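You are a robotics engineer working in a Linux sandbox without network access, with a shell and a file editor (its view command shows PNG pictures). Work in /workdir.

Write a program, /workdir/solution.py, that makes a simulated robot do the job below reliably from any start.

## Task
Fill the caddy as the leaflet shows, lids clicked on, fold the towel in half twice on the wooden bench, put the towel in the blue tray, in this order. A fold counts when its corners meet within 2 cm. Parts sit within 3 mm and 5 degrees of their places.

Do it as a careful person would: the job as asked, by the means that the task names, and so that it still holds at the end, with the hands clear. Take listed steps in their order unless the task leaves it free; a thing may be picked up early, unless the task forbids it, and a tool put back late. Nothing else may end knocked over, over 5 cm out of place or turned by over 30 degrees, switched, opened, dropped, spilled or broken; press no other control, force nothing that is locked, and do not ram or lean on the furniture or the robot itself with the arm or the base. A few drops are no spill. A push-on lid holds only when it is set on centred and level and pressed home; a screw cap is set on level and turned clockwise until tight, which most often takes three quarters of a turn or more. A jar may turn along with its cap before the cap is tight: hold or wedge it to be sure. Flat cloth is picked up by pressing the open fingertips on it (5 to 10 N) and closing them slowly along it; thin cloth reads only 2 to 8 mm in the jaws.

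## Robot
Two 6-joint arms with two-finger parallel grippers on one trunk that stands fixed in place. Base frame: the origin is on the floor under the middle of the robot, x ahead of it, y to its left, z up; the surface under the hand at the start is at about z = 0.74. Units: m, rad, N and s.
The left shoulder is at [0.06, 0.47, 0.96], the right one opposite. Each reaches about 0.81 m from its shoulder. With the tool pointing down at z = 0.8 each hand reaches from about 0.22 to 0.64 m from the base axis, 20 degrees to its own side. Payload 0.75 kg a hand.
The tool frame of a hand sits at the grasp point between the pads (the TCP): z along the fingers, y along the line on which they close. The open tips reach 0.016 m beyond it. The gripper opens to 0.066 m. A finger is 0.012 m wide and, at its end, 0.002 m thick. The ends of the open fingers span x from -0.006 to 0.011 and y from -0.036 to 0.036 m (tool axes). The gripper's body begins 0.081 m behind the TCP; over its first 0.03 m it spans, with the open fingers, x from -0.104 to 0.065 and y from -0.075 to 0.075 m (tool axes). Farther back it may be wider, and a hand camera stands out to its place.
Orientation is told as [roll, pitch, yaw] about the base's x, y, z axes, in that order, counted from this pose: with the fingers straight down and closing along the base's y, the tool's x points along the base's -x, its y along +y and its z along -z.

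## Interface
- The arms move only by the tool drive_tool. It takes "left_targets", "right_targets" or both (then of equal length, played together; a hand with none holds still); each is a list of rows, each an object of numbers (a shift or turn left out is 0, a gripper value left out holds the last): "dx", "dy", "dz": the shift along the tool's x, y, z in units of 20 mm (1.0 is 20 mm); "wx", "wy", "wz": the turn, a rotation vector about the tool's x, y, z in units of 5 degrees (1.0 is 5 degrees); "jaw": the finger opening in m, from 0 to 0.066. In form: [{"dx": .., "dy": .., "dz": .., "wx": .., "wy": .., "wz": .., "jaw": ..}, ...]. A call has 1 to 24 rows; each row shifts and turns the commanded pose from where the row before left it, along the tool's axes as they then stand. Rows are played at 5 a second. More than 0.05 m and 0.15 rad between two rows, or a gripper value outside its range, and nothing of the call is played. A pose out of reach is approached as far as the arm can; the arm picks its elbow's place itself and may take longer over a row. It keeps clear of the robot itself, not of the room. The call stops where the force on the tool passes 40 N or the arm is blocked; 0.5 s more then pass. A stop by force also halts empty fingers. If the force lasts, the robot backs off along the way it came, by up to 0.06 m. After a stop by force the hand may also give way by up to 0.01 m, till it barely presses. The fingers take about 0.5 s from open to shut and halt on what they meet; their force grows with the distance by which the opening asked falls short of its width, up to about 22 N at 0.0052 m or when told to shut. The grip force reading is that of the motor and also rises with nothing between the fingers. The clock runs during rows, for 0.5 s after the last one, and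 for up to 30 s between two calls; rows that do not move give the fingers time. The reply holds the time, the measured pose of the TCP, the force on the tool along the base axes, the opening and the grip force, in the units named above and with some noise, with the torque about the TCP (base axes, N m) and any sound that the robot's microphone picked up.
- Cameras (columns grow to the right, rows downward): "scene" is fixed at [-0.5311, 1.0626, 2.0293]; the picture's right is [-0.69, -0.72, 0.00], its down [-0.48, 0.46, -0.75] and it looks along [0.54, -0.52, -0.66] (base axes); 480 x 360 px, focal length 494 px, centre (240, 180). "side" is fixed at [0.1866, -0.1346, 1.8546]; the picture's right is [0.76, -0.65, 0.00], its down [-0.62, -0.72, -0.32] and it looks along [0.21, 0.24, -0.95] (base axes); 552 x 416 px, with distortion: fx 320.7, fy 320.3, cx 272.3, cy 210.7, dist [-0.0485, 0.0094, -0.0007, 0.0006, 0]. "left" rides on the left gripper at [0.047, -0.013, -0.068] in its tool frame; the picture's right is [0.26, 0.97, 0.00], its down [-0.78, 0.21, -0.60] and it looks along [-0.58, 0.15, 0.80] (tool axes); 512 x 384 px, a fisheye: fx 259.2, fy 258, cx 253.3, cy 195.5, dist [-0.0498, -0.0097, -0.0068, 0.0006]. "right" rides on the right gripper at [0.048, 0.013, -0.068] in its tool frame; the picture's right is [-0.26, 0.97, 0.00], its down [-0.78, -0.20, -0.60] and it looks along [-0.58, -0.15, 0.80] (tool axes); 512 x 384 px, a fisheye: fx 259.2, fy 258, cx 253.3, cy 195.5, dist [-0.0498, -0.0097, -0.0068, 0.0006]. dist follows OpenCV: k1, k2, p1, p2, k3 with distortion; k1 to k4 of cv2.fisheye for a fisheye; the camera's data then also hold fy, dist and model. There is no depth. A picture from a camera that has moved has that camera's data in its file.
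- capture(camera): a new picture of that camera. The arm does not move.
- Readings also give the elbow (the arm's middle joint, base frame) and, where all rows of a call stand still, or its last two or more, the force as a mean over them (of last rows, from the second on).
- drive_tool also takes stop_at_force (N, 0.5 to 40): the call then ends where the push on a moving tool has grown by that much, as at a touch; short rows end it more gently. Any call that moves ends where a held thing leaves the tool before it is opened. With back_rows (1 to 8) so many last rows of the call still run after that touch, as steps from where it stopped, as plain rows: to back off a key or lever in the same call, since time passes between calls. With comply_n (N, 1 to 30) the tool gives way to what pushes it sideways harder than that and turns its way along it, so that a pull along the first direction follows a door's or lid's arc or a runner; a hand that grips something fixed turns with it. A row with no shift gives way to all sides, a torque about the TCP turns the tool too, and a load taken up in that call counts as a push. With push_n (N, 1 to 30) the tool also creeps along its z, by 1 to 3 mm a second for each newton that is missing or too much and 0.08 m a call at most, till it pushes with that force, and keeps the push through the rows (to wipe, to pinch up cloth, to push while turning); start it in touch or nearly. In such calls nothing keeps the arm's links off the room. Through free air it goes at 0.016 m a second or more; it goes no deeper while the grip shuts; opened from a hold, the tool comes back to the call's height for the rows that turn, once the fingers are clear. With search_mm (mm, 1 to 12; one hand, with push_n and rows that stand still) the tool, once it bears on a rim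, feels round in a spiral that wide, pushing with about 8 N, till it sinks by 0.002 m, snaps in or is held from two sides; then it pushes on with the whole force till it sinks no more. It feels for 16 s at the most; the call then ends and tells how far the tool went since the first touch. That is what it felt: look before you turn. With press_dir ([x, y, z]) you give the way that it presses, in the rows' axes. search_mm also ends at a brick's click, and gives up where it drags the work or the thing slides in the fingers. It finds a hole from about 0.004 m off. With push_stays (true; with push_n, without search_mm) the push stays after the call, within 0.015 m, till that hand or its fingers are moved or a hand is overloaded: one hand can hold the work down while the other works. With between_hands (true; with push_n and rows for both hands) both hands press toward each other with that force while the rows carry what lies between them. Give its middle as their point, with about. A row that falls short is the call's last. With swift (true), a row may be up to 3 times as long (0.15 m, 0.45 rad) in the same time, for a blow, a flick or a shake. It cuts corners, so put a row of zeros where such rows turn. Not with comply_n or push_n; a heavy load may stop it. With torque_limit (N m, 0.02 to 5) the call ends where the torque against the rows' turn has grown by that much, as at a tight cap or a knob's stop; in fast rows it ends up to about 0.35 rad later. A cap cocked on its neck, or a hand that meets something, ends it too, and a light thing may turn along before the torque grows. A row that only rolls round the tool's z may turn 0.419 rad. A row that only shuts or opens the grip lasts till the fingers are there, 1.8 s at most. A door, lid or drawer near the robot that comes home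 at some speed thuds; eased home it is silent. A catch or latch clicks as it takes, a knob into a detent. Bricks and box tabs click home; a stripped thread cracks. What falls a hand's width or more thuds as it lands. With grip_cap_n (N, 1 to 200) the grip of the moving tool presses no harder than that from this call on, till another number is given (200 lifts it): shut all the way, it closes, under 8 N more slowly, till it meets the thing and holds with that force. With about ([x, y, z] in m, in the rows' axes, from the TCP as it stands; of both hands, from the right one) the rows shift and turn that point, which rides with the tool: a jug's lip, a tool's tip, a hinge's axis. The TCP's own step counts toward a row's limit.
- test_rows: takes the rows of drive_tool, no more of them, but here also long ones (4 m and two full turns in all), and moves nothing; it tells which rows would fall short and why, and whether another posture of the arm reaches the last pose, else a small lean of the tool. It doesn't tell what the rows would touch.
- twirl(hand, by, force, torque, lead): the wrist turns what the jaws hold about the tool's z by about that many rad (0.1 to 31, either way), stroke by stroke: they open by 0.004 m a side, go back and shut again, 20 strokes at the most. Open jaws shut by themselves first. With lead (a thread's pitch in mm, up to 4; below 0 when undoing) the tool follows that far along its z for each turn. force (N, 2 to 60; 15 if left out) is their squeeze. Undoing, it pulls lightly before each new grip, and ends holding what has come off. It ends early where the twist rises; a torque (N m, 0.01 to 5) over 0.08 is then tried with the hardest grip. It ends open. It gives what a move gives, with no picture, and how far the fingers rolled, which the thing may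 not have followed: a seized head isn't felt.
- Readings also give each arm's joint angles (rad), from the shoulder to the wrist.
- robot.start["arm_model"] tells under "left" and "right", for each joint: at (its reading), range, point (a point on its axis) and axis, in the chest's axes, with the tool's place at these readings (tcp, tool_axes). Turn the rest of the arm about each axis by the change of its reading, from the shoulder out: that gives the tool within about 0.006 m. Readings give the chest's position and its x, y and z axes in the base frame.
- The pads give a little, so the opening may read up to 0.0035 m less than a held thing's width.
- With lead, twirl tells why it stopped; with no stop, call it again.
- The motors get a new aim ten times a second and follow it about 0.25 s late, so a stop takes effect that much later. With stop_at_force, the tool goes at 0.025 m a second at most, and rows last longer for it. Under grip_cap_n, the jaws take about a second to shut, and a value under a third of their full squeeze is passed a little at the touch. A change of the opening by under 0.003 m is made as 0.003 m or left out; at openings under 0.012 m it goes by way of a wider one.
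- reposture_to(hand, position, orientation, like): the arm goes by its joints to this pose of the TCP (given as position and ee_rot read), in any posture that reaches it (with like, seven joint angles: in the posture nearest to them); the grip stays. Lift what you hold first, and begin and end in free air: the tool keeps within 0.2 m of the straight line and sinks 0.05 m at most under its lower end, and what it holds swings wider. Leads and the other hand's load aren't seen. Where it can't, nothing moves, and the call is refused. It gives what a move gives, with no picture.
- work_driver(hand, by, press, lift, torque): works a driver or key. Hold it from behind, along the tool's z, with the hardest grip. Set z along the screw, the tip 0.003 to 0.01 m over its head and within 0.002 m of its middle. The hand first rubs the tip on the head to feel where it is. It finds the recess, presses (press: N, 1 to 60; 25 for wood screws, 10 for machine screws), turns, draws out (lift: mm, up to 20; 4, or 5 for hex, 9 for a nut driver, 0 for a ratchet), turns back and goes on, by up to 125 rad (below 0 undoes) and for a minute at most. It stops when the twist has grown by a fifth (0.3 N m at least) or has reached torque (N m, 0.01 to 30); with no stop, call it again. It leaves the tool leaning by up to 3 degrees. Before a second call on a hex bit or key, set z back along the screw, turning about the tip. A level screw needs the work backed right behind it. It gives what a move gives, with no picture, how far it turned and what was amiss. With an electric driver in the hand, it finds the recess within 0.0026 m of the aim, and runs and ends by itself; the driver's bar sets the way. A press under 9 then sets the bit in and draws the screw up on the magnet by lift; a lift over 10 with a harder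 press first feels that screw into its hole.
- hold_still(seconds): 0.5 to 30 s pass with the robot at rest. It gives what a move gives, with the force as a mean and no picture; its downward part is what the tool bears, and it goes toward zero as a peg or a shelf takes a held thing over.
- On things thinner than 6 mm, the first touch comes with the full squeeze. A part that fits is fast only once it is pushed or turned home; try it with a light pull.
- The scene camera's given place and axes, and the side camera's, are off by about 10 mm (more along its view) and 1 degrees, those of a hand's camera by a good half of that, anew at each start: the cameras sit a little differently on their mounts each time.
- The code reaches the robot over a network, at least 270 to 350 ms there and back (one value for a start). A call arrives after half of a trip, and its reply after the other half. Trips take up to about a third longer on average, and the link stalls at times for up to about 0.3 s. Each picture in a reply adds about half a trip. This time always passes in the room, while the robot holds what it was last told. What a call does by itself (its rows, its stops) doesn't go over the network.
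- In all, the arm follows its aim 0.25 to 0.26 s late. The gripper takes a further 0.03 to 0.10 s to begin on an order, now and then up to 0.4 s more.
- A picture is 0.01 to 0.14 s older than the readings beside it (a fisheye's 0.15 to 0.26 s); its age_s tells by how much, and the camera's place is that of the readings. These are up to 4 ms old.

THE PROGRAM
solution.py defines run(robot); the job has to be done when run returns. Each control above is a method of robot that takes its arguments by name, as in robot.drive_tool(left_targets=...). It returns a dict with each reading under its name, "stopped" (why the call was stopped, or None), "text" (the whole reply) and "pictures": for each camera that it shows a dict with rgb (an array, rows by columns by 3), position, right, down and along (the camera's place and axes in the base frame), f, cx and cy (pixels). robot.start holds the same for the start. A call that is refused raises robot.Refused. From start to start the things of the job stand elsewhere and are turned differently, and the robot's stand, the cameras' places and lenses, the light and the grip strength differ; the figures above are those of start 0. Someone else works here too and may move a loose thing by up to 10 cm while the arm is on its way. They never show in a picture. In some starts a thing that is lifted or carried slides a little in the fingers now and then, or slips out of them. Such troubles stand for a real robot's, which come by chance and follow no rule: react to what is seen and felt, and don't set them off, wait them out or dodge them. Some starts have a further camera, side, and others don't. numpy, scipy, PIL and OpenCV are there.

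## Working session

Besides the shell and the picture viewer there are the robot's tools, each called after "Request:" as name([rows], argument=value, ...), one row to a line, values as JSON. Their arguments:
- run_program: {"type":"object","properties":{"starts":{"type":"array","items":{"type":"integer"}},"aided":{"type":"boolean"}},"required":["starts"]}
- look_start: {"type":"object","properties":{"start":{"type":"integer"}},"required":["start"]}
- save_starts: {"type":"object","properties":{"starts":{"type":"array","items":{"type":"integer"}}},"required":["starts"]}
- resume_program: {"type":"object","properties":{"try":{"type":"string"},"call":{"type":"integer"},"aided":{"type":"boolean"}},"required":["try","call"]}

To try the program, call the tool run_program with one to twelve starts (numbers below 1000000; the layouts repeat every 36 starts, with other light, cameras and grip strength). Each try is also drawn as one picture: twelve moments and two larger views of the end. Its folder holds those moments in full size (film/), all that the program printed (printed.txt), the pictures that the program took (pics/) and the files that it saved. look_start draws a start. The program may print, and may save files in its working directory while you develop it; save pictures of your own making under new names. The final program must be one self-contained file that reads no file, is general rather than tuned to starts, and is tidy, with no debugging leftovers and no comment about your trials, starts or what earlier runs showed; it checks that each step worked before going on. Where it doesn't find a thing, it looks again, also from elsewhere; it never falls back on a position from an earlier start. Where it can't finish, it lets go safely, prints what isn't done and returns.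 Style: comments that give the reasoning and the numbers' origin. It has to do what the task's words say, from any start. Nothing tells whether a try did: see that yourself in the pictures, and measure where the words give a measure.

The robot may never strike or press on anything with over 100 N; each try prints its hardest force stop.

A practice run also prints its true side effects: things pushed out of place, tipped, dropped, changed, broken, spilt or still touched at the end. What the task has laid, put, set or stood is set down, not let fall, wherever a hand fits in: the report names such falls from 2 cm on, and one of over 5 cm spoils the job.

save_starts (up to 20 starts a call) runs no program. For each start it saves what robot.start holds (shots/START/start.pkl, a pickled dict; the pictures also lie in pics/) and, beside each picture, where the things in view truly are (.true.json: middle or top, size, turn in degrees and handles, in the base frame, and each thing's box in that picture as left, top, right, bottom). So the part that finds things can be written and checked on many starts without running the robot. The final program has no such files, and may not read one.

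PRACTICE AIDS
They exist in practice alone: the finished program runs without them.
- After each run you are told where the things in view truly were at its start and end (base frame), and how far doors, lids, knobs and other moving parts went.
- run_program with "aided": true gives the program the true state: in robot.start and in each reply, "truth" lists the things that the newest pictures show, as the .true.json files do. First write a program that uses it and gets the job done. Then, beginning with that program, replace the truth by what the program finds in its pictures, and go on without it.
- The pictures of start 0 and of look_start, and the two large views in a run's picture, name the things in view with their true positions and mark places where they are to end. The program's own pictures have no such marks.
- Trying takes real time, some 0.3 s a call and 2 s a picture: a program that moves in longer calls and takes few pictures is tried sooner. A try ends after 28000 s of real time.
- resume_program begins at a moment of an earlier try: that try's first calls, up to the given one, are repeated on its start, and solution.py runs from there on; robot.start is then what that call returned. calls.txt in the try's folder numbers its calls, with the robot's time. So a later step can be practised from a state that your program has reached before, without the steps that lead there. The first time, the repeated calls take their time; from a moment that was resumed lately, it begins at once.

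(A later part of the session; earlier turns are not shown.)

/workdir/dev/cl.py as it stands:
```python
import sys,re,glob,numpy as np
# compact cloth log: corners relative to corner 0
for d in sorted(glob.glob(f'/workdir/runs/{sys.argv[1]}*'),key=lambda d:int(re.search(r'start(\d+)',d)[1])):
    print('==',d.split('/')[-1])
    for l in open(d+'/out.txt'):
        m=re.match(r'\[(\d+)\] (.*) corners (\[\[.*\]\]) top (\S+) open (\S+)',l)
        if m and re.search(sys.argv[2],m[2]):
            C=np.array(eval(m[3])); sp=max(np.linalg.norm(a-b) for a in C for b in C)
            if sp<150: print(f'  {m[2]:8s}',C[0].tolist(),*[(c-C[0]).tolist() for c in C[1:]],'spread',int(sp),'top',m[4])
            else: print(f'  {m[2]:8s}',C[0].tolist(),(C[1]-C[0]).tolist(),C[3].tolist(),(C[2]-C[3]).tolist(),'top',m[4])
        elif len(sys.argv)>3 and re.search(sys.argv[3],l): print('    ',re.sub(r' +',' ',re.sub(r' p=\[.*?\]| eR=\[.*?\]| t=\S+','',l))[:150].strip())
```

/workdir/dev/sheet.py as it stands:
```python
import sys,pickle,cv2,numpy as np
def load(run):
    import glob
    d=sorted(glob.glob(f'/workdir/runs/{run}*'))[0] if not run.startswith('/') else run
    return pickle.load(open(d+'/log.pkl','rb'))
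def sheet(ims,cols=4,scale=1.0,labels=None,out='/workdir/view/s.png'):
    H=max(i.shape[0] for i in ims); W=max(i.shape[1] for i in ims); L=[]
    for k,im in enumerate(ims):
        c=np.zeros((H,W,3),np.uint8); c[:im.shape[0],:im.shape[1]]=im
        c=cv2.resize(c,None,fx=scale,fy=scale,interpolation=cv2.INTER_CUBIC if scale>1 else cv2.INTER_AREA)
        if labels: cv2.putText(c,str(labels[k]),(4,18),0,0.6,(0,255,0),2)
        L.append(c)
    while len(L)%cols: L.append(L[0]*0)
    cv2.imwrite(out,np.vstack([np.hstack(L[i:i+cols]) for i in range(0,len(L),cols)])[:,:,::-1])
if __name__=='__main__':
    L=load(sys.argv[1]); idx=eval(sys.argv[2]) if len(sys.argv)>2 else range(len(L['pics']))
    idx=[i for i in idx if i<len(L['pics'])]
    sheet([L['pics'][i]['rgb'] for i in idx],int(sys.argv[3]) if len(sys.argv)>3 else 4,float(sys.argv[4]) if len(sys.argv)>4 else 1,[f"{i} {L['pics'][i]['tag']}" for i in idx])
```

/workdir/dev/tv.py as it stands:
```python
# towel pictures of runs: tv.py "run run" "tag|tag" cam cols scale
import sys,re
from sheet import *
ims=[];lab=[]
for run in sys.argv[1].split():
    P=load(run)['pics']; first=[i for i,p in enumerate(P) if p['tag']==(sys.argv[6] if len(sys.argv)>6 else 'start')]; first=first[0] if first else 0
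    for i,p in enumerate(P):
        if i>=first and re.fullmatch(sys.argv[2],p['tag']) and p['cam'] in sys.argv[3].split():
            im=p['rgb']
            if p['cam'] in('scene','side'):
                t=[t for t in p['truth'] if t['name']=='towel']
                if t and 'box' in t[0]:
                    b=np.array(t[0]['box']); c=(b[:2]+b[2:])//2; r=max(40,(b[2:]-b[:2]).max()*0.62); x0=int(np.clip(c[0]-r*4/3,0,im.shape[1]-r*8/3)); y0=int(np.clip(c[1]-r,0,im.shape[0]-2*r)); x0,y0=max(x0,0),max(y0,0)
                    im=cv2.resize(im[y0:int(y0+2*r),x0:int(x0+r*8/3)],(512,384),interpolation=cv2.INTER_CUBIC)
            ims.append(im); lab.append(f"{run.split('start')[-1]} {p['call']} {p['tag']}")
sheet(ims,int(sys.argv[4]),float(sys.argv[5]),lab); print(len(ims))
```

```bash
cd /workdir; python dev/cl.py 051 "fold|drawn|p\d|laid" "STOP|inset|VAR|short"; cd dev; python tv.py "051_start124 051_start125 051_start126 051_start127" "drawn|p1|p3|laid|fold 2" "scene" 5 0.6 high
```

```text
== 051_start124
     VAR 0
     [10] right hand out of reach, approached as far as the arm can: row 18 (row 18: joint 6 at its end (1 is at the shoulder); short by 0.003 m and 0.105
     [13] right hand out of reach, approached as far as the arm can: row 1 (row 1: joint 6 at its end (1 is at the shoulder); short by 0.019 m and 0.087 ra
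     inset left 0.03450000000000002
     inset right 0.020499999999999997
     [16] right hand out of reach, approached as far as the arm can: row 1 (row 1: joint 6 at its end (1 is at the shoulder); short by 0.017 m and 0.052 ra
     [17] right hand out of reach, approached as far as the arm can: row 1 (row 1: joint 6 at its end (1 is at the shoulder); short by 0.008 m and 0.035 ra
     [18] right hand out of reach, approached as far as the arm can: row 2 (row 2: joint 6 at its end (1 is at the shoulder); short by 0.005 m and 0.035 ra
     [22] right hand out of reach, approached as far as the arm can: row 1 (row 1: joint 6 at its end (1 is at the shoulder); short by 0.01 m and 0.035 rad
     [26] right hand out of reach, approached as far as the arm can: row 1 (row 1: joint 6 at its end (1 is at the shoulder); short by 0.015 m and 0.087 ra
     [36] right hand out of reach, approached as far as the arm can: row 18 (row 18: joint 6 at its end (1 is at the shoulder); short by 0.002 m and 0.105
     [39] right hand out of reach, approached as far as the arm can: row 1 (row 1: joint 6 at its end (1 is at the shoulder); short by 0.022 m and 0.105 ra
     inset left 0.03550000000000002
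     inset right 0.019499999999999997
     [42] right hand out of reach, approached as far as the arm can: row 1 (row 1: joint 6 at its end (1 is at the shoulder); short by 0.017 m and 0.07 rad
     [43] right hand out of reach, approached as far as the arm can: row 1 (row 1: joint 6 at its end (1 is at the shoulder); short by 0.011 m and 0.035 ra
     [44] right hand out of reach, approached as far as the arm can: row 2 (row 2: joint 6 at its end (1 is at the shoulder); short by 0.005 m and 0.035 ra
     [48] right hand out of reach, approached as far as the arm can: row 1 (row 1: joint 6 at its end (1 is at the shoulder); short by 0.005 m and 0.035 ra
     [52] right hand out of reach, approached as far as the arm can: row 1 (row 1: joint 6 at its end (1 is at the shoulder); short by 0.006 m and 0.105 ra
     [62] right hand out of reach, approached as far as the arm can: row 18 (row 18: joint 6 at its end (1 is at the shoulder); short by 0.002 m and 0.105
     [65] right hand out of reach, approached as far as the arm can: row 1 (row 1: joint 6 at its end (1 is at the shoulder); short by 0.02 m and 0.105 rad
     inset left 0.03650000000000002
     inset right 0.0185
     [68] right hand out of reach, approached as far as the arm can: row 1 (row 1: joint 6 at its end (1 is at the shoulder); short by 0.018 m and 0.07 rad
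     [69] right hand out of reach, approached as far as the arm can: row 1 (row 1: joint 6 at its end (1 is at the shoulder); short by 0.009 m and 0.035 ra
     [70] right hand out of reach, approached as far as the arm can: row 1 (row 1: joint 6 at its end (1 is at the shoulder); short by 0.005 m and 0.017 ra
     [74] right hand out of reach, approached as far as the arm can: row 1 (row 1: joint 6 at its end (1 is at the shoulder); short by 0.007 m and 0.052 ra
== 051_start125
     VAR 1
     [10] right hand out of reach, approached as far as the arm can: row 18 (row 18: joint 6 at its end (1 is at the shoulder); short by 0.003 m and 0.105
     [13] right hand out of reach, approached as far as the arm can: row 1 (row 1: joint 6 at its end (1 is at the shoulder); short by 0.018 m and 0.105 ra
     inset left 0.04050000000000002
     inset right 0.0235
     [16] right hand out of reach, approached as far as the arm can: row 1 (row 1: joint 6 at its end (1 is at the shoulder); short by 0.018 m and 0.07 rad
     [17] right hand out of reach, approached as far as the arm can: row 1 (row 1: joint 6 at its end (1 is at the shoulder); short by 0.012 m and 0.052 ra
     [18] right hand out of reach, approached as far as the arm can: row 1 (row 1: joint 6 at its end (1 is at the shoulder); short by 0.006 m and 0.017 ra
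     [22] right hand out of reach, approached as far as the arm can: row 1 (row 1: joint 6 at its end (1 is at the shoulder); short by 0.007 m and 0.052 ra
     [26] right hand out of reach, approached as far as the arm can: row 1 (row 1: joint 6 at its end (1 is at the shoulder); short by 0.005 m and 0.105 ra
     [36] right hand out of reach, approached as far as the arm can: row 18 (row 18: joint 6 at its end (1 is at the shoulder); short by 0.003 m and 0.105
     [39] right hand out of reach, approached as far as the arm can: row 1 (row 1: joint 6 at its end (1 is at the shoulder); short by 0.024 m and 0.105 ra
     inset left 0.04150000000000002
     inset right 0.024499999999999997
     [42] right hand out of reach, approached as far as the arm can: row 1 (row 1: joint 6 at its end (1 is at the shoulder); short by 0.024 m and 0.087 ra
     [43] right hand out of reach, approached as far as the arm can: row 1 (row 1: joint 6 at its end (1 is at the shoulder); short by 0.016 m and 0.052 ra
     [44] right hand out of reach, approached as far as the arm can: row 1 (row 1: joint 6 at its end (1 is at the shoulder); short by 0.008 m and 0.017 ra
     [48] right hand out of reach, approached as far as the arm can: row 1 (row 1: joint 6 at its end (1 is at the shoulder); short by 0.012 m and 0.052 ra
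     [52] right hand out of reach, approached as far as the arm can: row 1 (row 1: joint 6 at its end (1 is at the shoulder); short by 0.007 m and 0.105 ra
     [62] right hand out of reach, approached as far as the arm can: row 18 (row 18: joint 6 at its end (1 is at the shoulder); short by 0.003 m and 0.105
     [65] right hand out of reach, approached as far as the arm can: row 1 (row 1: joint 6 at its end (1 is at the shoulder); short by 0.024 m and 0.105 ra
     inset left 0.04150000000000002
     inset right 0.0255
     [68] right hand out of reach, approached as far as the arm can: row 1 (row 1: joint 6 at its end (1 is at the shoulder); short by 0.024 m and 0.087 ra
     [69] right hand out of reach, approached as far as the arm can: row 1 (row 1: joint 6 at its end (1 is at the shoulder); short by 0.019 m and 0.052 ra
     [70] right hand out of reach, approached as far as the arm can: row 1 (row 1: joint 6 at its end (1 is at the shoulder); short by 0.009 m and 0.035 ra
     [74] right hand out of reach, approached as far as the arm can: row 1 (row 1: joint 6 at its end (1 is at the shoulder); short by 0.015 m and 0.052 ra
== 051_start126
     VAR 0
     [10] right hand out of reach, approached as far as the arm can: row 18 (row 18: joint 6 at its end (1 is at the shoulder); short by 0.001 m and 0.07 r
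     [13] right hand out of reach, approached as far as the arm can: row 1 (row 1: joint 6 at its end (1 is at the shoulder); short by 0.02 m and 0.105 rad
     inset left 0.03950000000000002
     inset right 0.019499999999999997
     [16] right hand out of reach, approached as far as the arm can: row 1 (row 1: joint 6 at its end (1 is at the shoulder); short by 0.018 m and 0.07 rad
     [17] right hand out of reach, approached as far as the arm can: row 1 (row 1: joint 6 at its end (1 is at the shoulder); short by 0.008 m and 0.035 ra
     [18] right hand out of reach, approached as far as the arm can: row 2 (row 2: joint 6 at its end (1 is at the shoulder); short by 0.005 m and 0.035 ra
     [22] right hand out of reach, approached as far as the arm can: row 1 (row 1: joint 6 at its end (1 is at the shoulder); short by 0.01 m and 0.052 rad
     [26] right hand out of reach, approached as far as the arm can: row 1 (row 1: joint 6 at its end (1 is at the shoulder); short by 0.012 m and 0.087 ra
     [36] right hand out of reach, approached as far as the arm can: row 18 (row 18: joint 6 at its end (1 is at the shoulder); short by 0.002 m and 0.07 r
     [39] right hand out of reach, approached as far as the arm can: row 1 (row 1: joint 6 at its end (1 is at the shoulder); short by 0.02 m and 0.105 rad
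     inset left 0.03650000000000002
     inset right 0.0225
     [42] right hand out of reach, approached as far as the arm can: row 1 (row 1: joint 6 at its end (1 is at the shoulder); short by 0.02 m and 0.087 rad
     [43] right hand out of reach, approached as far as the arm can: row 1 (row 1: joint 6 at its end (1 is at the shoulder); short by 0.014 m and 0.052 ra
     [44] right hand out of reach, approached as far as the arm can: row 1 (row 1: joint 6 at its end (1 is at the shoulder); short by 0.006 m and 0.017 ra
     [48] right hand out of reach, approached as far as the arm can: row 1 (row 1: joint 6 at its end (1 is at the shoulder); short by 0.005 m and 0.035 ra
     [52] right hand out of reach, approached as far as the arm can: row 1 (row 1: joint 6 at its end (1 is at the shoulder); short by 0.008 m and 0.087 ra
     [62] right hand out of reach, approached as far as the arm can: row 18 (row 18: joint 6 at its end (1 is at the shoulder); short by 0.001 m and 0.07 r
     [65] right hand out of reach, approached as far as the arm can: row 1 (row 1: joint 6 at its end (1 is at the shoulder); short by 0.023 m and 0.105 ra
     inset left 0.03750000000000002
     inset right 0.0225
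     [68] right hand out of reach, approached as far as the arm can: row 1 (row 1: joint 6 at its end (1 is at the shoulder); short by 0.016 m and 0.07 rad
     [69] right hand out of reach, approached as far as the arm can: row 1 (row 1: joint 6 at its end (1 is at the shoulder); short by 0.01 m and 0.035 rad
     [70] right hand out of reach, approached as far as the arm can: row 2 (row 2: joint 6 at its end (1 is at the shoulder); short by 0.005 m and 0.035 ra
     [74] right hand out of reach, approached as far as the arm can: row 1 (row 1: joint 6 at its end (1 is at the shoulder); short by 0.005 m and 0.035 ra
== 051_start127
     VAR 1
     [10] right hand out of reach, approached as far as the arm can: row 18 (row 18: joint 6 at its end (1 is at the shoulder); short by 0.003 m and 0.07 r
     [13] right hand out of reach, approached as far as the arm can: row 1 (row 1: joint 6 at its end (1 is at the shoulder); short by 0.019 m and 0.105 ra
     inset left 0.03550000000000002
     inset right 0.020499999999999997
     [16] right hand out of reach, approached as far as the arm can: row 1 (row 1: joint 6 at its end (1 is at the shoulder); short by 0.018 m and 0.07 rad
     [17] right hand out of reach, approached as far as the arm can: row 1 (row 1: joint 6 at its end (1 is at the shoulder); short by 0.009 m and 0.035 ra
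     [18] right hand out of reach, approached as far as the arm can: row 2 (row 2: joint 6 at its end (1 is at the shoulder); short by 0.006 m and 0.035 ra
     [22] right hand out of reach, approached as far as the arm can: row 1 (row 1: joint 6 at its end (1 is at the shoulder); short by 0.015 m and 0.07 rad
     [26] right hand out of reach, approached as far as the arm can: row 1 (row 1: joint 6 at its end (1 is at the shoulder); short by 0.009 m and 0.07 rad
     [36] right hand out of reach, approached as far as the arm can: row 18 (row 18: joint 6 at its end (1 is at the shoulder); short by 0.003 m and 0.07 r
     [39] right hand out of reach, approached as far as the arm can: row 1 (row 1: joint 6 at its end (1 is at the shoulder); short by 0.026 m and 0.105 ra
     inset left 0.03450000000000002
     inset right 0.019499999999999997
     [42] right hand out of reach, approached as far as the arm can: row 1 (row 1: joint 6 at its end (1 is at the shoulder); short by 0.021 m and 0.07 rad
     [43] right hand out of reach, approached as far as the arm can: row 1 (row 1: joint 6 at its end (1 is at the shoulder); short by 0.009 m and 0.035 ra
     [44] right hand out of reach, approached as far as the arm can: row 2 (row 2: joint 6 at its end (1 is at the shoulder); short by 0.005 m and 0.035 ra
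     [48] right hand out of reach, approached as far as the arm can: row 1 (row 1: joint 6 at its end (1 is at the shoulder); short by 0.008 m and 0.035 ra
     [52] right hand out of reach, approached as far as the arm can: row 1 (row 1: joint 6 at its end (1 is at the shoulder); short by 0.008 m and 0.087 ra
     [62] right hand out of reach, approached as far as the arm can: row 18 (row 18: joint 6 at its end (1 is at the shoulder); short by 0.003 m and 0.07 r
     [65] right hand out of reach, approached as far as the arm can: row 1 (row 1: joint 6 at its end (1 is at the shoulder); short by 0.026 m and 0.105 ra
     inset left 0.03450000000000002
     inset right 0.020499999999999997
     [68] right hand out of reach, approached as far as the arm can: row 1 (row 1: joint 6 at its end (1 is at the shoulder); short by 0.021 m and 0.07 rad
     [69] right hand out of reach, approached as far as the arm can: row 1 (row 1: joint 6 at its end (1 is at the shoulder); short by 0.018 m and 0.052 ra
     [70] right hand out of reach, approached as far as the arm can: row 2 (row 2: joint 6 at its end (1 is at the shoulder); short by 0.005 m and 0.035 ra
     [74] right hand out of reach, approached as far as the arm can: row 1 (row 1: joint 6 at its end (1 is at the shoulder); short by 0.014 m and 0.052 raTraceback (most recent call last):
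  File "/workdir/dev/tv.py", line 16, in <module>
    sheet(ims,int(sys.argv[4]),float(sys.argv[5]),lab); print(len(ims))
    ~~~~~^^^^^^^^^^^^^^^^^^^^^^^^^^^^^^^^^^^^^^^^^^^^^
  File "/workdir/dev/sheet.py", line 7, in sheet
    H=max(i.shape[0] for i in ims); W=max(i.shape[1] for i in ims); L=[]
ValueError: max() iterable argument is empty
```

View /workdir/view/s.png

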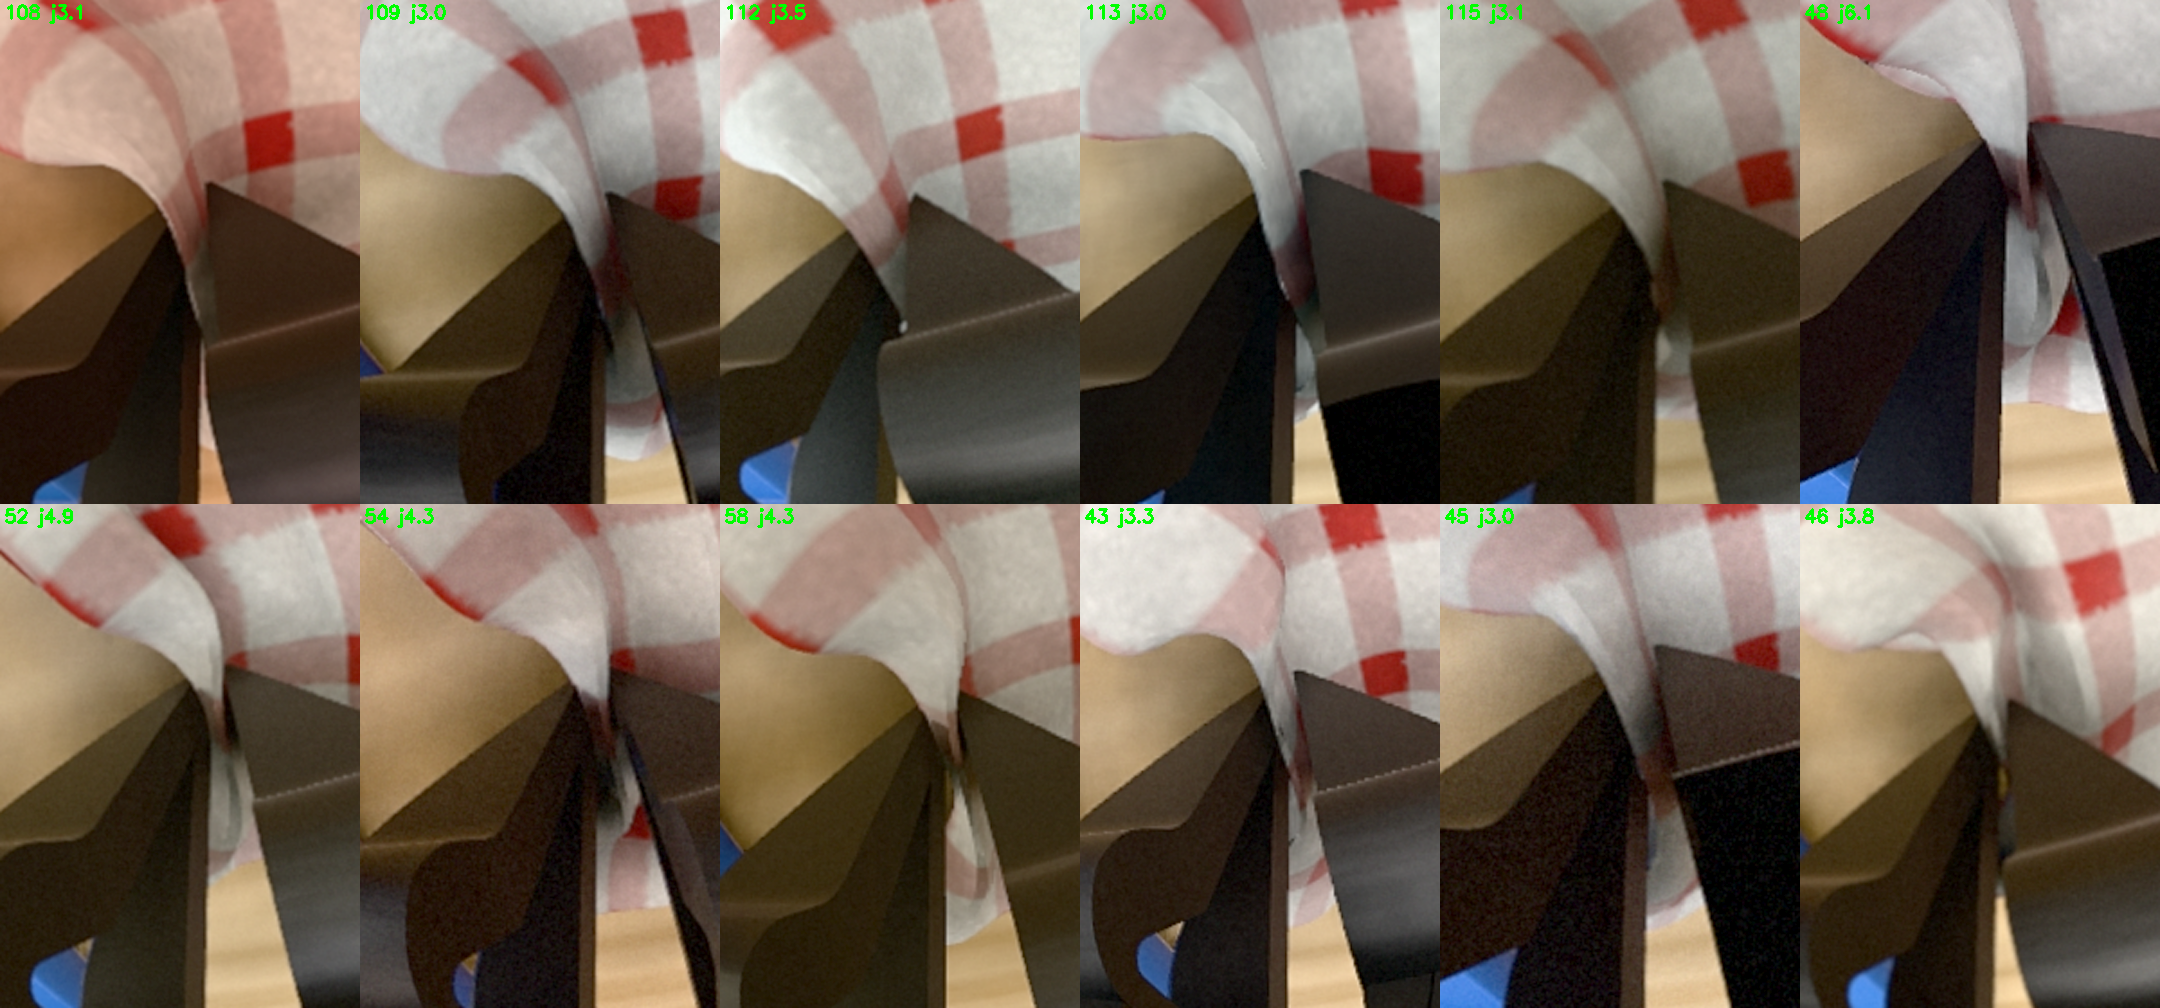

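```bash
cd /workdir; ls; wc -l src/*.py; cat src/a_base.py
```

```text
dev
pics
runs
shots
solution.py
src
start0
tab.py
view
  515 src/a_base.py
  107 src/b_calib.py
  261 src/c_shapes.py
   70 src/d_find.py
  102 src/e_clothsee.py
  129 src/f_cloth.py
  192 src/g_towel.py
  507 src/h_caddy.py
   36 src/i_run.py
 1919 total
import copy
import functools
import math

import cv2
import numpy as np
from scipy.optimize import least_squares
from scipy.spatial.transform import Rotation

DEG = math.pi / 180
UP = np.array([0.0, 0.0, 1.0])
BENCH_Z = 0.74
OPEN = 0.066    # widest opening of the jaws
TIP = 0.016     # the fingertips reach this far beyond the TCP
TOOL_DOWN = np.diag([-1.0, 1.0, -1.0])
SIDE = {'left': 1, 'right': -1}


class Trouble(Exception):
    """A step cannot be finished; the text says why."""


# ---------------------------------------------------------------- geometry

def turn(vector):
    return cv2.Rodrigues(np.array(vector, float))[0]


def turns(vectors):
    return Rotation.from_rotvec(vectors).as_matrix()


def turn_of(matrix):
    return Rotation.from_matrix(matrix).as_rotvec()


def about_z(angle):
    return turn(UP * angle)


def along(angle):
    return np.array([math.cos(angle), math.sin(angle), 0.0])


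def angle_of(vector):
    return math.atan2(vector[1], vector[0])


def wrap(angle, period=2 * math.pi):
    return (angle + period / 2) % period - period / 2


def unit(vector):
    return vector / (np.linalg.norm(vector, axis=-1, keepdims=True) + 1e-12)


def either(found, expected):
    return expected if found is None else found


def at_height(point, z):
    return np.array([point[0], point[1], z])


def tool_axes(yaw=0.0, lean=0.0, towards=None):
    """Fingers down and turned by yaw, then leaned so that they point towards that bearing."""
    towards = yaw if towards is None else towards
    return turn(np.cross(along(towards), UP) * lean) @ about_z(yaw) @ TOOL_DOWN


def between(first, last, count, jaw):
    """So many rows (position, axes, jaw) that lead evenly from one pose to the other."""
    twist = turn_of(last[1] @ first[1].T)
    return [(first[0] + (last[0] - first[0]) * t, turn(twist * t) @ first[1], jaw)
            for t in np.arange(1, count + 1) / count]


class Camera:
    """A hand camera (OpenCV's fisheye model) at a place."""

    def __init__(self, lens, position, axes):
        self.lens, self.position, self.axes = lens, position, axes
        self.focal = np.array([lens['f'], lens['fy']])
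        self.centre = np.array([lens['cx'], lens['cy']])

    def moved(self, shift=0.0, twist=(0.0, 0.0, 0.0)):
        return Camera(self.lens, self.position + shift, turn(twist) @ self.axes)

    def _stretch(self, angle):
        square, k = np.minimum(angle, 1.35) ** 2, self.lens['dist']   # the series fails past 1.35 rad
        return 1 + square * (k[0] + square * (k[1] + square * (k[2] + square * k[3])))

    def project(self, points):
        local = (points - self.position) @ self.axes
        radius = np.hypot(local[..., 0], local[..., 1]) + 1e-12
        angle = np.arctan2(radius, local[..., 2])
        return local[..., :2] * (angle * self._stretch(angle) / radius)[..., None] * self.focal + self.centre

    def rays(self, pixels):
        flat = (np.asarray(pixels, float) - self.centre) / self.focal
        angle = radius = np.linalg.norm(flat, axis=-1, keepdims=True) + 1e-12
        for _ in range(10):
            angle = radius / self._stretch(angle)
        return np.concatenate([flat * np.sin(angle) / radius, np.cos(angle)], -1) @ self.axes.T

    def on_plane(self, pixels, z=BENCH_Z):
        rays = self.rays(pixels)
        return self.position + rays * (z - self.position[2]) / np.minimum(rays[..., 2:], -1e-3)


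def sample(image, pixels, border=cv2.BORDER_REPLICATE):
    """The image's values at these pixel places (any array of them), interpolated."""
    flat = np.asarray(pixels, np.float32).reshape(-1, 2)
    count = len(flat)
    rows = np.resize(flat, (count // 1000 + 1, 1000, 2))    # remap takes under 32767 a side
    values = cv2.remap(image, rows, None, cv2.INTER_LINEAR, borderMode=border)
    return values.reshape(-1, *image.shape[2:])[:count].reshape(pixels.shape[:-1] + image.shape[2:])


def fill_hull(mask, pixels, value=1):
    corners = np.round(np.clip(pixels, -3000, 3000) * 8).astype(np.int32).reshape(-1, 2)
    cv2.fillConvexPoly(mask, cv2.convexHull(corners), value, shift=3)


def grow(mask, pixels):
    """The mask widened by so many pixels, or narrowed if the number is negative."""
    disc = cv2.getStructuringElement(cv2.MORPH_ELLIPSE, (2 * abs(pixels) + 1,) * 2)
    return (cv2.dilate if pixels > 0 else cv2.erode)(mask.astype(np.uint8), disc) > 0


# ---------------------------------------------------------------- the gripper as its own camera sees it

def finger_edges():
    """Points and directions along the outline of the open fingers' ends, and each one's side."""
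    corners = np.array([[[8.61, 1, 16], [14.67, 14.03, -14]],       # mm, tool axes, from the pad's face;
                        [[8.61, 0, 16], [-1.31, 0, 16]],            # measured in the hand cameras' pictures
                        [[-1.31, 0, 16], [-11.78, 2.75, -14]]]) / 1000 + [0, OPEN / 2, 0]
    steps = np.linspace(0.15, 0.85, 9)[:, None]
    points = np.vstack([a + (b - a) * steps for a, b in corners])
    ways = np.repeat(unit(corners[:, 1] - corners[:, 0]) * [[-1], [1], [1]], len(steps), 0)
    mirror = [1, -1, 1]
    return np.vstack([points * mirror, points]), np.vstack([ways * mirror, ways]), np.repeat([-1, 1], len(points))


def find_mount(picture, side):
    """The camera's true place on the gripper (tool axes), from the black fingers' outline."""
    axes = np.array([[0.256 * side, 0.967, 0], [-0.776, 0.205 * side, -0.596], [-0.576, 0.153 * side, 0.803]]).T
    told = Camera(picture, np.array([0.0475, -0.0126 * side, -0.0685]), Rotation.from_matrix(axes).as_matrix())
    light = cv2.GaussianBlur(picture['rgb'].astype(np.float32), (0, 0), 0.7).max(-1)
    points, ways, sides = finger_edges()

    def outline(x):
        camera = told.moved(x[:3], x[3:])
        pixels = camera.project(points)
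        tangent = unit(camera.project(points + ways * 1e-3) - pixels)
        return pixels, tangent[:, ::-1] * [-1, 1] * sides[:, None]

    # Mounts are off by 5 mm or so, which is many pixels at this range: search a grid first.
    grid = np.mgrid[-20:21:2, -20:21:2, -24:25:3].reshape(3, -1).T / 1000
    normals = outline(np.zeros(6))[1][::2]
    pixels = told.project(points[::2] - grid[:, None])
    soft = np.log(cv2.GaussianBlur(light, (0, 0), 1.5) + 15)
    contrast = sample(soft, pixels + 4 * normals) - sample(soft, pixels - 4 * normals)
    x = np.r_[grid[np.argmax(contrast.sum(1))], 0, 0, 0]
    for span in (8, 4, 2):
        pixels, normals = outline(x)
        steps = np.arange(-span - 1.5, span + 1.51, 0.25)
        profile = sample(light, pixels[:, None] + normals[:, None] * steps[:, None])
        rise = (profile[:, 6:] - profile[:, :-6]) / (profile[:, :-6] + 60) ** 0.3
        found = pixels + normals * steps[3:-3][np.argmax(rise, 1), None]
        x = least_squares(lambda x: np.r_[((outline(x)[0] - found) * normals).sum(1), x[:3] * 43, x[3:] * 250],
                          x, loss='soft_l1', x_scale=1e-3).x
    return told.moved(x[:3], x[3:])


# Sections through a finger from its tip back: z, x from and to, y from and to (mm, from the pad's face).
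FINGER = np.array([[16, -1.5, 8.7, 0, 1.5], [-14, -12, 14.8, 2, 14.2], [-42, -21, 25, 5, 29], [-70, -30, 27, 8, 40]])


def finger_sections(opening):
    """Corners of the sections of both fingers (finger, section, corner, xyz) in tool axes."""
    one = np.array([[[x, y + opening * 500, z] for x in (x0, x1) for y in (y0, y1)] for z, x0, x1, y0, y1 in FINGER])
    return np.array([one, one * [1, -1, 1]]) / 1000


def hidden_pixels(mount, opening, shape):
    """Where a hand camera sees its own fingers, or nothing as the lens's circle ends."""
    mask = np.zeros(shape, np.uint8)
    for finger in finger_sections(opening):
        for a, b in zip(finger, finger[1:]):
            for t in (0, 0.25, 0.5, 0.75):
                fill_hull(mask, mount.project(np.vstack([a + (b - a) * t, a + (b - a) * (t + 0.25)])))
    rows, columns = np.indices(shape)
    return (mask > 0) | (np.hypot(columns - mount.centre[0], rows - mount.centre[1]) > 0.96 * mount.focal[0])


# ---------------------------------------------------------------- the arms

# Friction holds a joint until its command is this far ahead (measured by stepping to and fro).
PLAY = np.array([0.27, 0.40, 0.30, 0.08, 0.06, 0.22]) * DEG
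SHOULDER_PLAY = 1.25 * DEG      # for each metre of reach, as the shoulder's friction grows with its load
STIFFNESS = np.array([250, 250, 227, 100, 70, 70])    # N m per rad, measured by pressing on the bench
LOWEST_ELBOW = np.array([0.302, 0.047])     # out and up from the shoulder at that joint's end (from the arm's model)
FOREARM = 0.30
SPARE_REACH = 0.018     # kept for droop and control


def camera_place(picture):
    axes = np.array([picture['right'], picture['down'], picture['along']]).T
    return np.array(picture['position']), Rotation.from_matrix(axes).as_matrix()


def step_between(first, second):
    """The shift and the turn from one pose to the other, in the axes of the first."""
    return first[1].T @ (second[0] - first[0]), turn_of(first[1].T @ second[1])


def as_row(shift, twist):
    return dict(zip(('dx', 'dy', 'dz', 'wx', 'wy', 'wz'), map(float, (*(shift / 0.02), *(twist / (5 * DEG))))))


class Arm:
    """One arm: its kinematics, its last readings and what is known about their error."""

    def __init__(self, robot, name):
        start = robot.start
        self.robot, self.name, self.side = robot, name, SIDE[name]
        self.shoulder = np.array([0.06, 0.47 * self.side, 0.96])
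        model = start['arm_model'][name]
        self.real = [i for i, axis in enumerate(model['axis']) if np.linalg.norm(axis) > 0.5]   # one is a dummy
        self.joint_axes, self.joint_points, self.zero, self.limits = (
            np.array(model[key], float)[self.real] for key in ('axis', 'point', 'at', 'range'))
        chest = np.array(start['chest position'])
        self.joint_points += chest
        self.tool = np.array(model['tcp']) + chest, Rotation.from_matrix(np.array(model['tool_axes']).T).as_matrix()
        self.hand_length = np.linalg.norm(np.cross(self.tool[0] - self.joint_points[4], self.joint_axes[4]))
        self.mount = find_mount(start['pictures'][name], self.side)
        self.wrist_error = np.zeros(3)
        self.wood = None
        self.read(start)
        position, axes = camera_place(start['pictures'][name])
        self.from_camera = axes.T @ (self.reading[0] - position), axes.T @ self.reading[1]
        self.jaw, self.droop = OPEN, np.zeros(6)
        self.halt()
        self.command = self.reading[0], TOOL_DOWN    # the hands start out told to point straight down

    def read(self, reply):
        def value(key):
            return np.array(reply[f'{self.name}_{key}'], float)
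        self.reading = value('position'), Rotation.from_euler('xyz', value('ee_rot')).as_matrix() @ TOOL_DOWN
        self.joints, self.force = value('joint angles')[self.real], value('contact_force')
        self.opening = float(value('opening'))

    def read_camera(self, picture):
        """A picture tells the newest pose; the arm creeps on for a moment after a move."""
        position, axes = camera_place(picture)
        self.reading = position + axes @ self.from_camera[0], axes @ self.from_camera[1]

    def forward(self, joints):
        """The tool's position, axes and Jacobian at these joint angles."""
        axes, shift, spins, pivots = np.eye(3), np.zeros(3), [], []
        for axis, point, angle in zip(self.joint_axes, self.joint_points, joints - self.zero):
            spins.append(axes @ axis)
            pivots.append(axes @ point + shift)
            step = turn(axis * angle)
            shift, axes = shift + axes @ (point - step @ point), axes @ step
        position = axes @ self.tool[0] + shift
        return position, axes @ self.tool[1], np.vstack([np.cross(spins, position - pivots).T, np.array(spins).T])

    def inverse(self, position, axes, joints):
        """Joint angles near the given ones for this pose, and whether they reach it."""
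        for _ in range(30):
            here, facing, jacobian = self.forward(joints)
            error = np.r_[position - here, turn_of(axes @ facing.T)]
            if np.abs(error).max() < 2e-5:
                return joints, True
            step = np.linalg.solve(jacobian.T @ jacobian + 1e-5 * np.eye(6), jacobian.T @ error)
            joints = joints + step / max(1.0, np.abs(step).max() / 0.4)
        return joints, False

    def wrist_axes(self, joints):
        return self.forward(joints)[2][3:, 3:].T

    def skew(self, joints):
        """The turn from the read to the true tool axes. It acts like offsets of the three wrist joints."""
        first, second, third = map(turn, self.wrist_axes(joints) * self.wrist_error[:, None])
        return first @ second @ third

    @property
    def position(self):
        return self.reading[0]

    @property
    def axes(self):
        return self.skew(self.joints) @ self.reading[1]

    def solve(self, position, axes, joints):
        """The joint readings at which the tool truly has this pose, and whether the arm gets there."""
        for _ in range(2):
            joints, reached = self.inverse(position, self.skew(joints).T @ axes, joints)
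        return joints, reached

    def spare_reach(self, position, axes):
        """How much farther out the wrist could go than it is in this true pose."""
        skew = about_z(angle_of(position - self.shoulder) - angle_of(self.position - self.shoulder))
        skew = skew @ self.skew(self.joints) @ skew.T
        wrist = position - skew.T @ axes[:, 2] * self.hand_length - self.shoulder
        wrist = np.array([math.hypot(*wrist[:2]), wrist[2]])
        if angle_of(wrist) > angle_of(LOWEST_ELBOW):
            return np.linalg.norm(LOWEST_ELBOW) + FOREARM - np.linalg.norm(wrist)
        return FOREARM - np.linalg.norm(wrist - LOWEST_ELBOW) if wrist[0] > LOWEST_ELBOW[0] else FOREARM

    def leaned(self, position, axes, way=None):
        """These axes, with the fingers leaned along that way (or outward) just enough to reach the position."""
        way = unit((position - self.shoulder) * [1, 1, 0]) if way is None else way
        for lean in np.arange(0, 60 * DEG, DEG):
            leaning = turn(np.cross(way, UP) * lean) @ axes
            if self.spare_reach(position, leaning) >= SPARE_REACH:
                break
        return leaning

    def row(self, position, axes, jaw, push=0.0):
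        """The drive_tool row to this true pose, pressing down with so many newtons.

        The command leads each joint by its friction, its droop and what it gives under the push.
        """
        joints, _ = self.solve(position, axes, self.aim)
        play = np.maximum(PLAY, np.eye(6)[1] * SHOULDER_PLAY * math.hypot(*(position - self.shoulder)[:2]))
        self.lead = np.clip(self.lead + 20 * (joints - self.aim), -play, play)
        jacobian = self.forward(joints)[2]
        extra = jacobian @ (self.lead + self.droop - push * jacobian[2] / STIFFNESS)
        steps = step_between(self.command, (position + extra[:3], turn(extra[3:]) @ self.skew(joints).T @ axes))
        # A row may step 0.05 m and 0.15 rad; what is left over goes into the next one.
        shift, twist = (step / max(1.0, np.linalg.norm(step) / most) for step, most in zip(steps, (0.049, 0.147)))
        self.command = self.command[0] + self.command[1] @ shift, self.command[1] @ turn(twist)
        self.aim, self.goal, self.jaw = joints, (position, axes), jaw
        return {**as_row(shift, twist), 'jaw': float(jaw)}

    def meets_body(self, joints):
        """Whether the robot keeps the hand out of this posture, or out of a press from it, to spare its own body."""
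        position, axes, _ = self.forward(joints)
        if position[0] > 0.30:
            return False
        poses = [self.command, (np.array([0.36, position[1], 0.95]), axes), (position - [0.009, 0, 0.01], axes)]
        rows = [as_row(*step_between(*pair)) for pair in zip(poses, poses[1:])]
        return "robot's body" in self.robot.test_rows(**{f'{self.name}_targets': rows})['text']

    def learn_droop(self):
        """In free air, whatever the joints miss their aim by is droop, unless the robot has cut a command short."""
        joints, _ = self.inverse(*self.reading, self.joints)
        missed = self.droop + self.aim - joints
        self.droop, self.aim = np.clip(missed, -3 * DEG, 3 * DEG), joints
        if (missed != self.droop).any():
            extra = self.forward(joints)[2] @ (self.lead + self.droop)
            self.command = self.reading[0] + extra[:3], turn(extra[3:]) @ self.reading[1]

    def halt(self):
        """After a stop the robot takes the measured pose as its command."""
        self.command, self.goal, self.lead = self.reading, (self.position, self.axes), np.zeros(6)
        self.aim, _ = self.inverse(*self.reading, self.joints)

    def path(self, *poses, step=0.035, jaw=None, rest=1):
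        """Rows (position, axes, jaw) straight on through these poses; axes of None stay as they are."""
        position, axes = self.goal
        rows = []
        for target, facing in poses:
            twist = np.zeros(3) if facing is None else turn_of(facing @ axes.T)
            count = max(1, math.ceil(np.linalg.norm(target - position) / step), math.ceil(np.linalg.norm(twist) / 0.11))
            rows += between((position, axes), (target, turn(twist) @ axes), count, self.jaw if jaw is None else jaw)
            position, axes, _ = rows[-1]
        return rows + rows[-1:] * rest


# ---------------------------------------------------------------- pictures

def wood_colour(colours):
    """The yellowest of the common colours on the bench: the towel, tray and leaflet are all bluer than wood."""
    blues = np.arange(-1.2, 0.4, 0.01)
    shares = np.array([np.mean(np.abs(colours[:, 1] - blue) < 0.05) for blue in blues])
    first = np.argmax(shares > min(0.12, 0.9 * shares.max()))
    blue = blues[first + np.argmax(shares[first:first + 15])]
    return np.median(colours[np.abs(colours[:, 1] - blue) < 0.08], 0)


class View:
    """A hand camera's picture with the arm's state at that moment.

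    Its tint holds log(R/G), log(B/G) and the mean log brightness, all relative to the bench's wood,
    so that they don't depend on the light or on the camera's colour cast.
    """

    def __init__(self, arm, picture):
        self.arm, self.joints, self.reading, self.opening = arm, arm.joints, arm.reading, arm.opening
        self.rgb = picture['rgb']
        self.hidden = hidden_pixels(arm.mount, arm.opening, self.rgb.shape[:2])
        self.place(arm.axes)
        logs = np.log(cv2.GaussianBlur(self.rgb.astype(np.float32), (0, 0), 0.8) + 8)
        colours = np.dstack([logs[..., 0] - logs[..., 1], logs[..., 2] - logs[..., 1], logs.mean(-1)])
        if arm.wood is None:
            bench = self.camera.project(np.mgrid[0.3:0.8:0.005, -0.58:0.6:0.005, BENCH_Z:1].reshape(3, -1).T)
            shown = sample((~self.hidden).astype(np.float32), bench, cv2.BORDER_CONSTANT) > 0.99
            arm.wood = wood_colour(sample(colours, bench[shown]))
        self.wood = arm.wood
        for width in (1.3, 1.0, 0.7):
            near = colours[(np.abs(colours - self.wood) < np.array([0.09, 0.15, 0.45]) * width).all(-1) & ~self.hidden]
            if len(near) > 3000:
                self.wood = np.median(near, 0)
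        self.tint = (colours - self.wood).astype(np.float32)

    def place(self, axes):
        self.axes = axes
        mount = self.arm.mount
        self.camera = Camera(mount.lens, self.reading[0] + axes @ mount.position, axes @ mount.axes)

    def hide(self, points):
        """Leaves out what lies behind the thing that these points span."""
        mask = self.hidden.astype(np.uint8)
        fill_hull(mask, self.camera.project(points))
        self.hidden = mask > 0

    def clear(self):
        """1 where an edge can be measured: away from the fingers and the picture's rim."""
        return np.pad(~grow(self.hidden, 3)[3:-3, 3:-3], 3).astype(np.float32)

    def smooth(self):
        return cv2.GaussianBlur(self.rgb.astype(np.float32), (0, 0), 0.7)

    def contrast(self):
        """The colour gradient's products xx, xy and yy, scaled so that faint edges count nearly as much as hard ones."""
        soft = cv2.GaussianBlur(self.smooth, (0, 0), 1.0)
        down, right = np.gradient(soft, axis=(0, 1))
        tensor = np.dstack([(a * b).sum(-1) for a, b in ((right, right), (right, down), (down, down))])
        return tensor * self.clear[..., None] / (np.sqrt(tensor[..., :1] + tensor[..., 2:]) + 3) ** 1.3

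    def paints(self):
        """For each paint, 1 where it shows and -1 where it doesn't. The limits hold 98 in 100 of its pixels."""
        red, blue, light = np.moveaxis(self.tint, -1, 0)
        warm = (red > 0.14) & (red < 0.55)
        rules = {'red': red > 0.55,
                 'blue': (red < -0.12) & (blue > 0.58),
                 'yellow': (np.abs(red) < 0.14) & (blue < -0.65) & (light > -1.2),
                 'orange': warm & (blue < -0.8) & (light > blue - 0.05),
                 'brown': warm & (blue < -0.25) & (light < np.minimum(blue - 0.05, -0.8)),
                 'white': (red > -0.36) & (red < -0.03) & (blue > 0.12) & (blue < 0.55) & (light > -0.9),
                 'caddy': (red + 0.27 * blue > 0.07) & (red < 0.4) & (np.abs(blue) < 0.5) & (light < 0.05),
                 'hollow': light < cv2.GaussianBlur(light, (0, 0), 14) - 0.1,
                 'wood': self.is_wood()}
        return {paint: np.where(rule, 1.0, -1.0) for paint, rule in rules.items()}

    def is_wood(self):
        red, blue, light = np.moveaxis(self.tint, -1, 0)
        return (np.abs(red) < 0.085) & (np.abs(blue) < 0.17) & (np.abs(light) < 0.6) & ~self.hidden

    def at(self, points, image):
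        """What this image of the view holds where these points show; 0 where they cannot be seen."""
        image = np.where(self.hidden if image.ndim == 2 else self.hidden[..., None], 0, image).astype(np.float32)
        return sample(image, self.camera.project(points), cv2.BORDER_CONSTANT)


# ---------------------------------------------------------------- the robot

class Rig:
    """The robot's controls, in true poses."""

    def __init__(self, robot):
        self.robot = robot
        self.left, self.right = self.arms = [Arm(robot, name) for name in SIDE]
        self.text = ''

    def call(self, control, **arguments):
        reply = getattr(self.robot, control)(**arguments)
        for arm in self.arms:
            arm.read(reply)
        self.text += reply['text']
        return reply

    def play(self, paths, free=True, **options):
        """Plays the arms' paths together. False if the robot stopped short."""
        self.text = ''
        length = max(map(len, paths.values()))
        for first in range(0, length, 24):
            rows = {f'{arm.name}_targets': [arm.row(*path[min(i, len(path) - 1)])
                                            for i in range(first, min(first + 24, length))]
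                    for arm, path in paths.items()}
            if self.call('drive_tool', **rows, **options)['stopped'] or 'out of reach' in self.text:
                for arm in paths:
                    arm.halt()
                return False
        if free:
            for arm in paths:
                arm.learn_droop()
        return True

    def move(self, arm, *poses, step=0.035, jaw=None, rest=1, **options):
        return self.play({arm: arm.path(*poses, step=step, jaw=jaw, rest=rest)}, **options)

    def grip(self, arms, openings):
        """Works the fingers through these openings while the arms stay as they are. False if cut short."""
        self.text = ''
        rows = [{'jaw': float(jaw)} for jaw in openings]
        stopped = self.call('drive_tool', **{f'{arm.name}_targets': rows for arm in arms})['stopped']
        for arm in arms:
            arm.jaw = rows[-1]['jaw']
            if stopped:
                arm.halt()
        return not stopped

    def look(self, arm):
        picture = self.robot.capture(camera=arm.name)['pictures'][arm.name]
        arm.read_camera(picture)
        return View(arm, picture)
```

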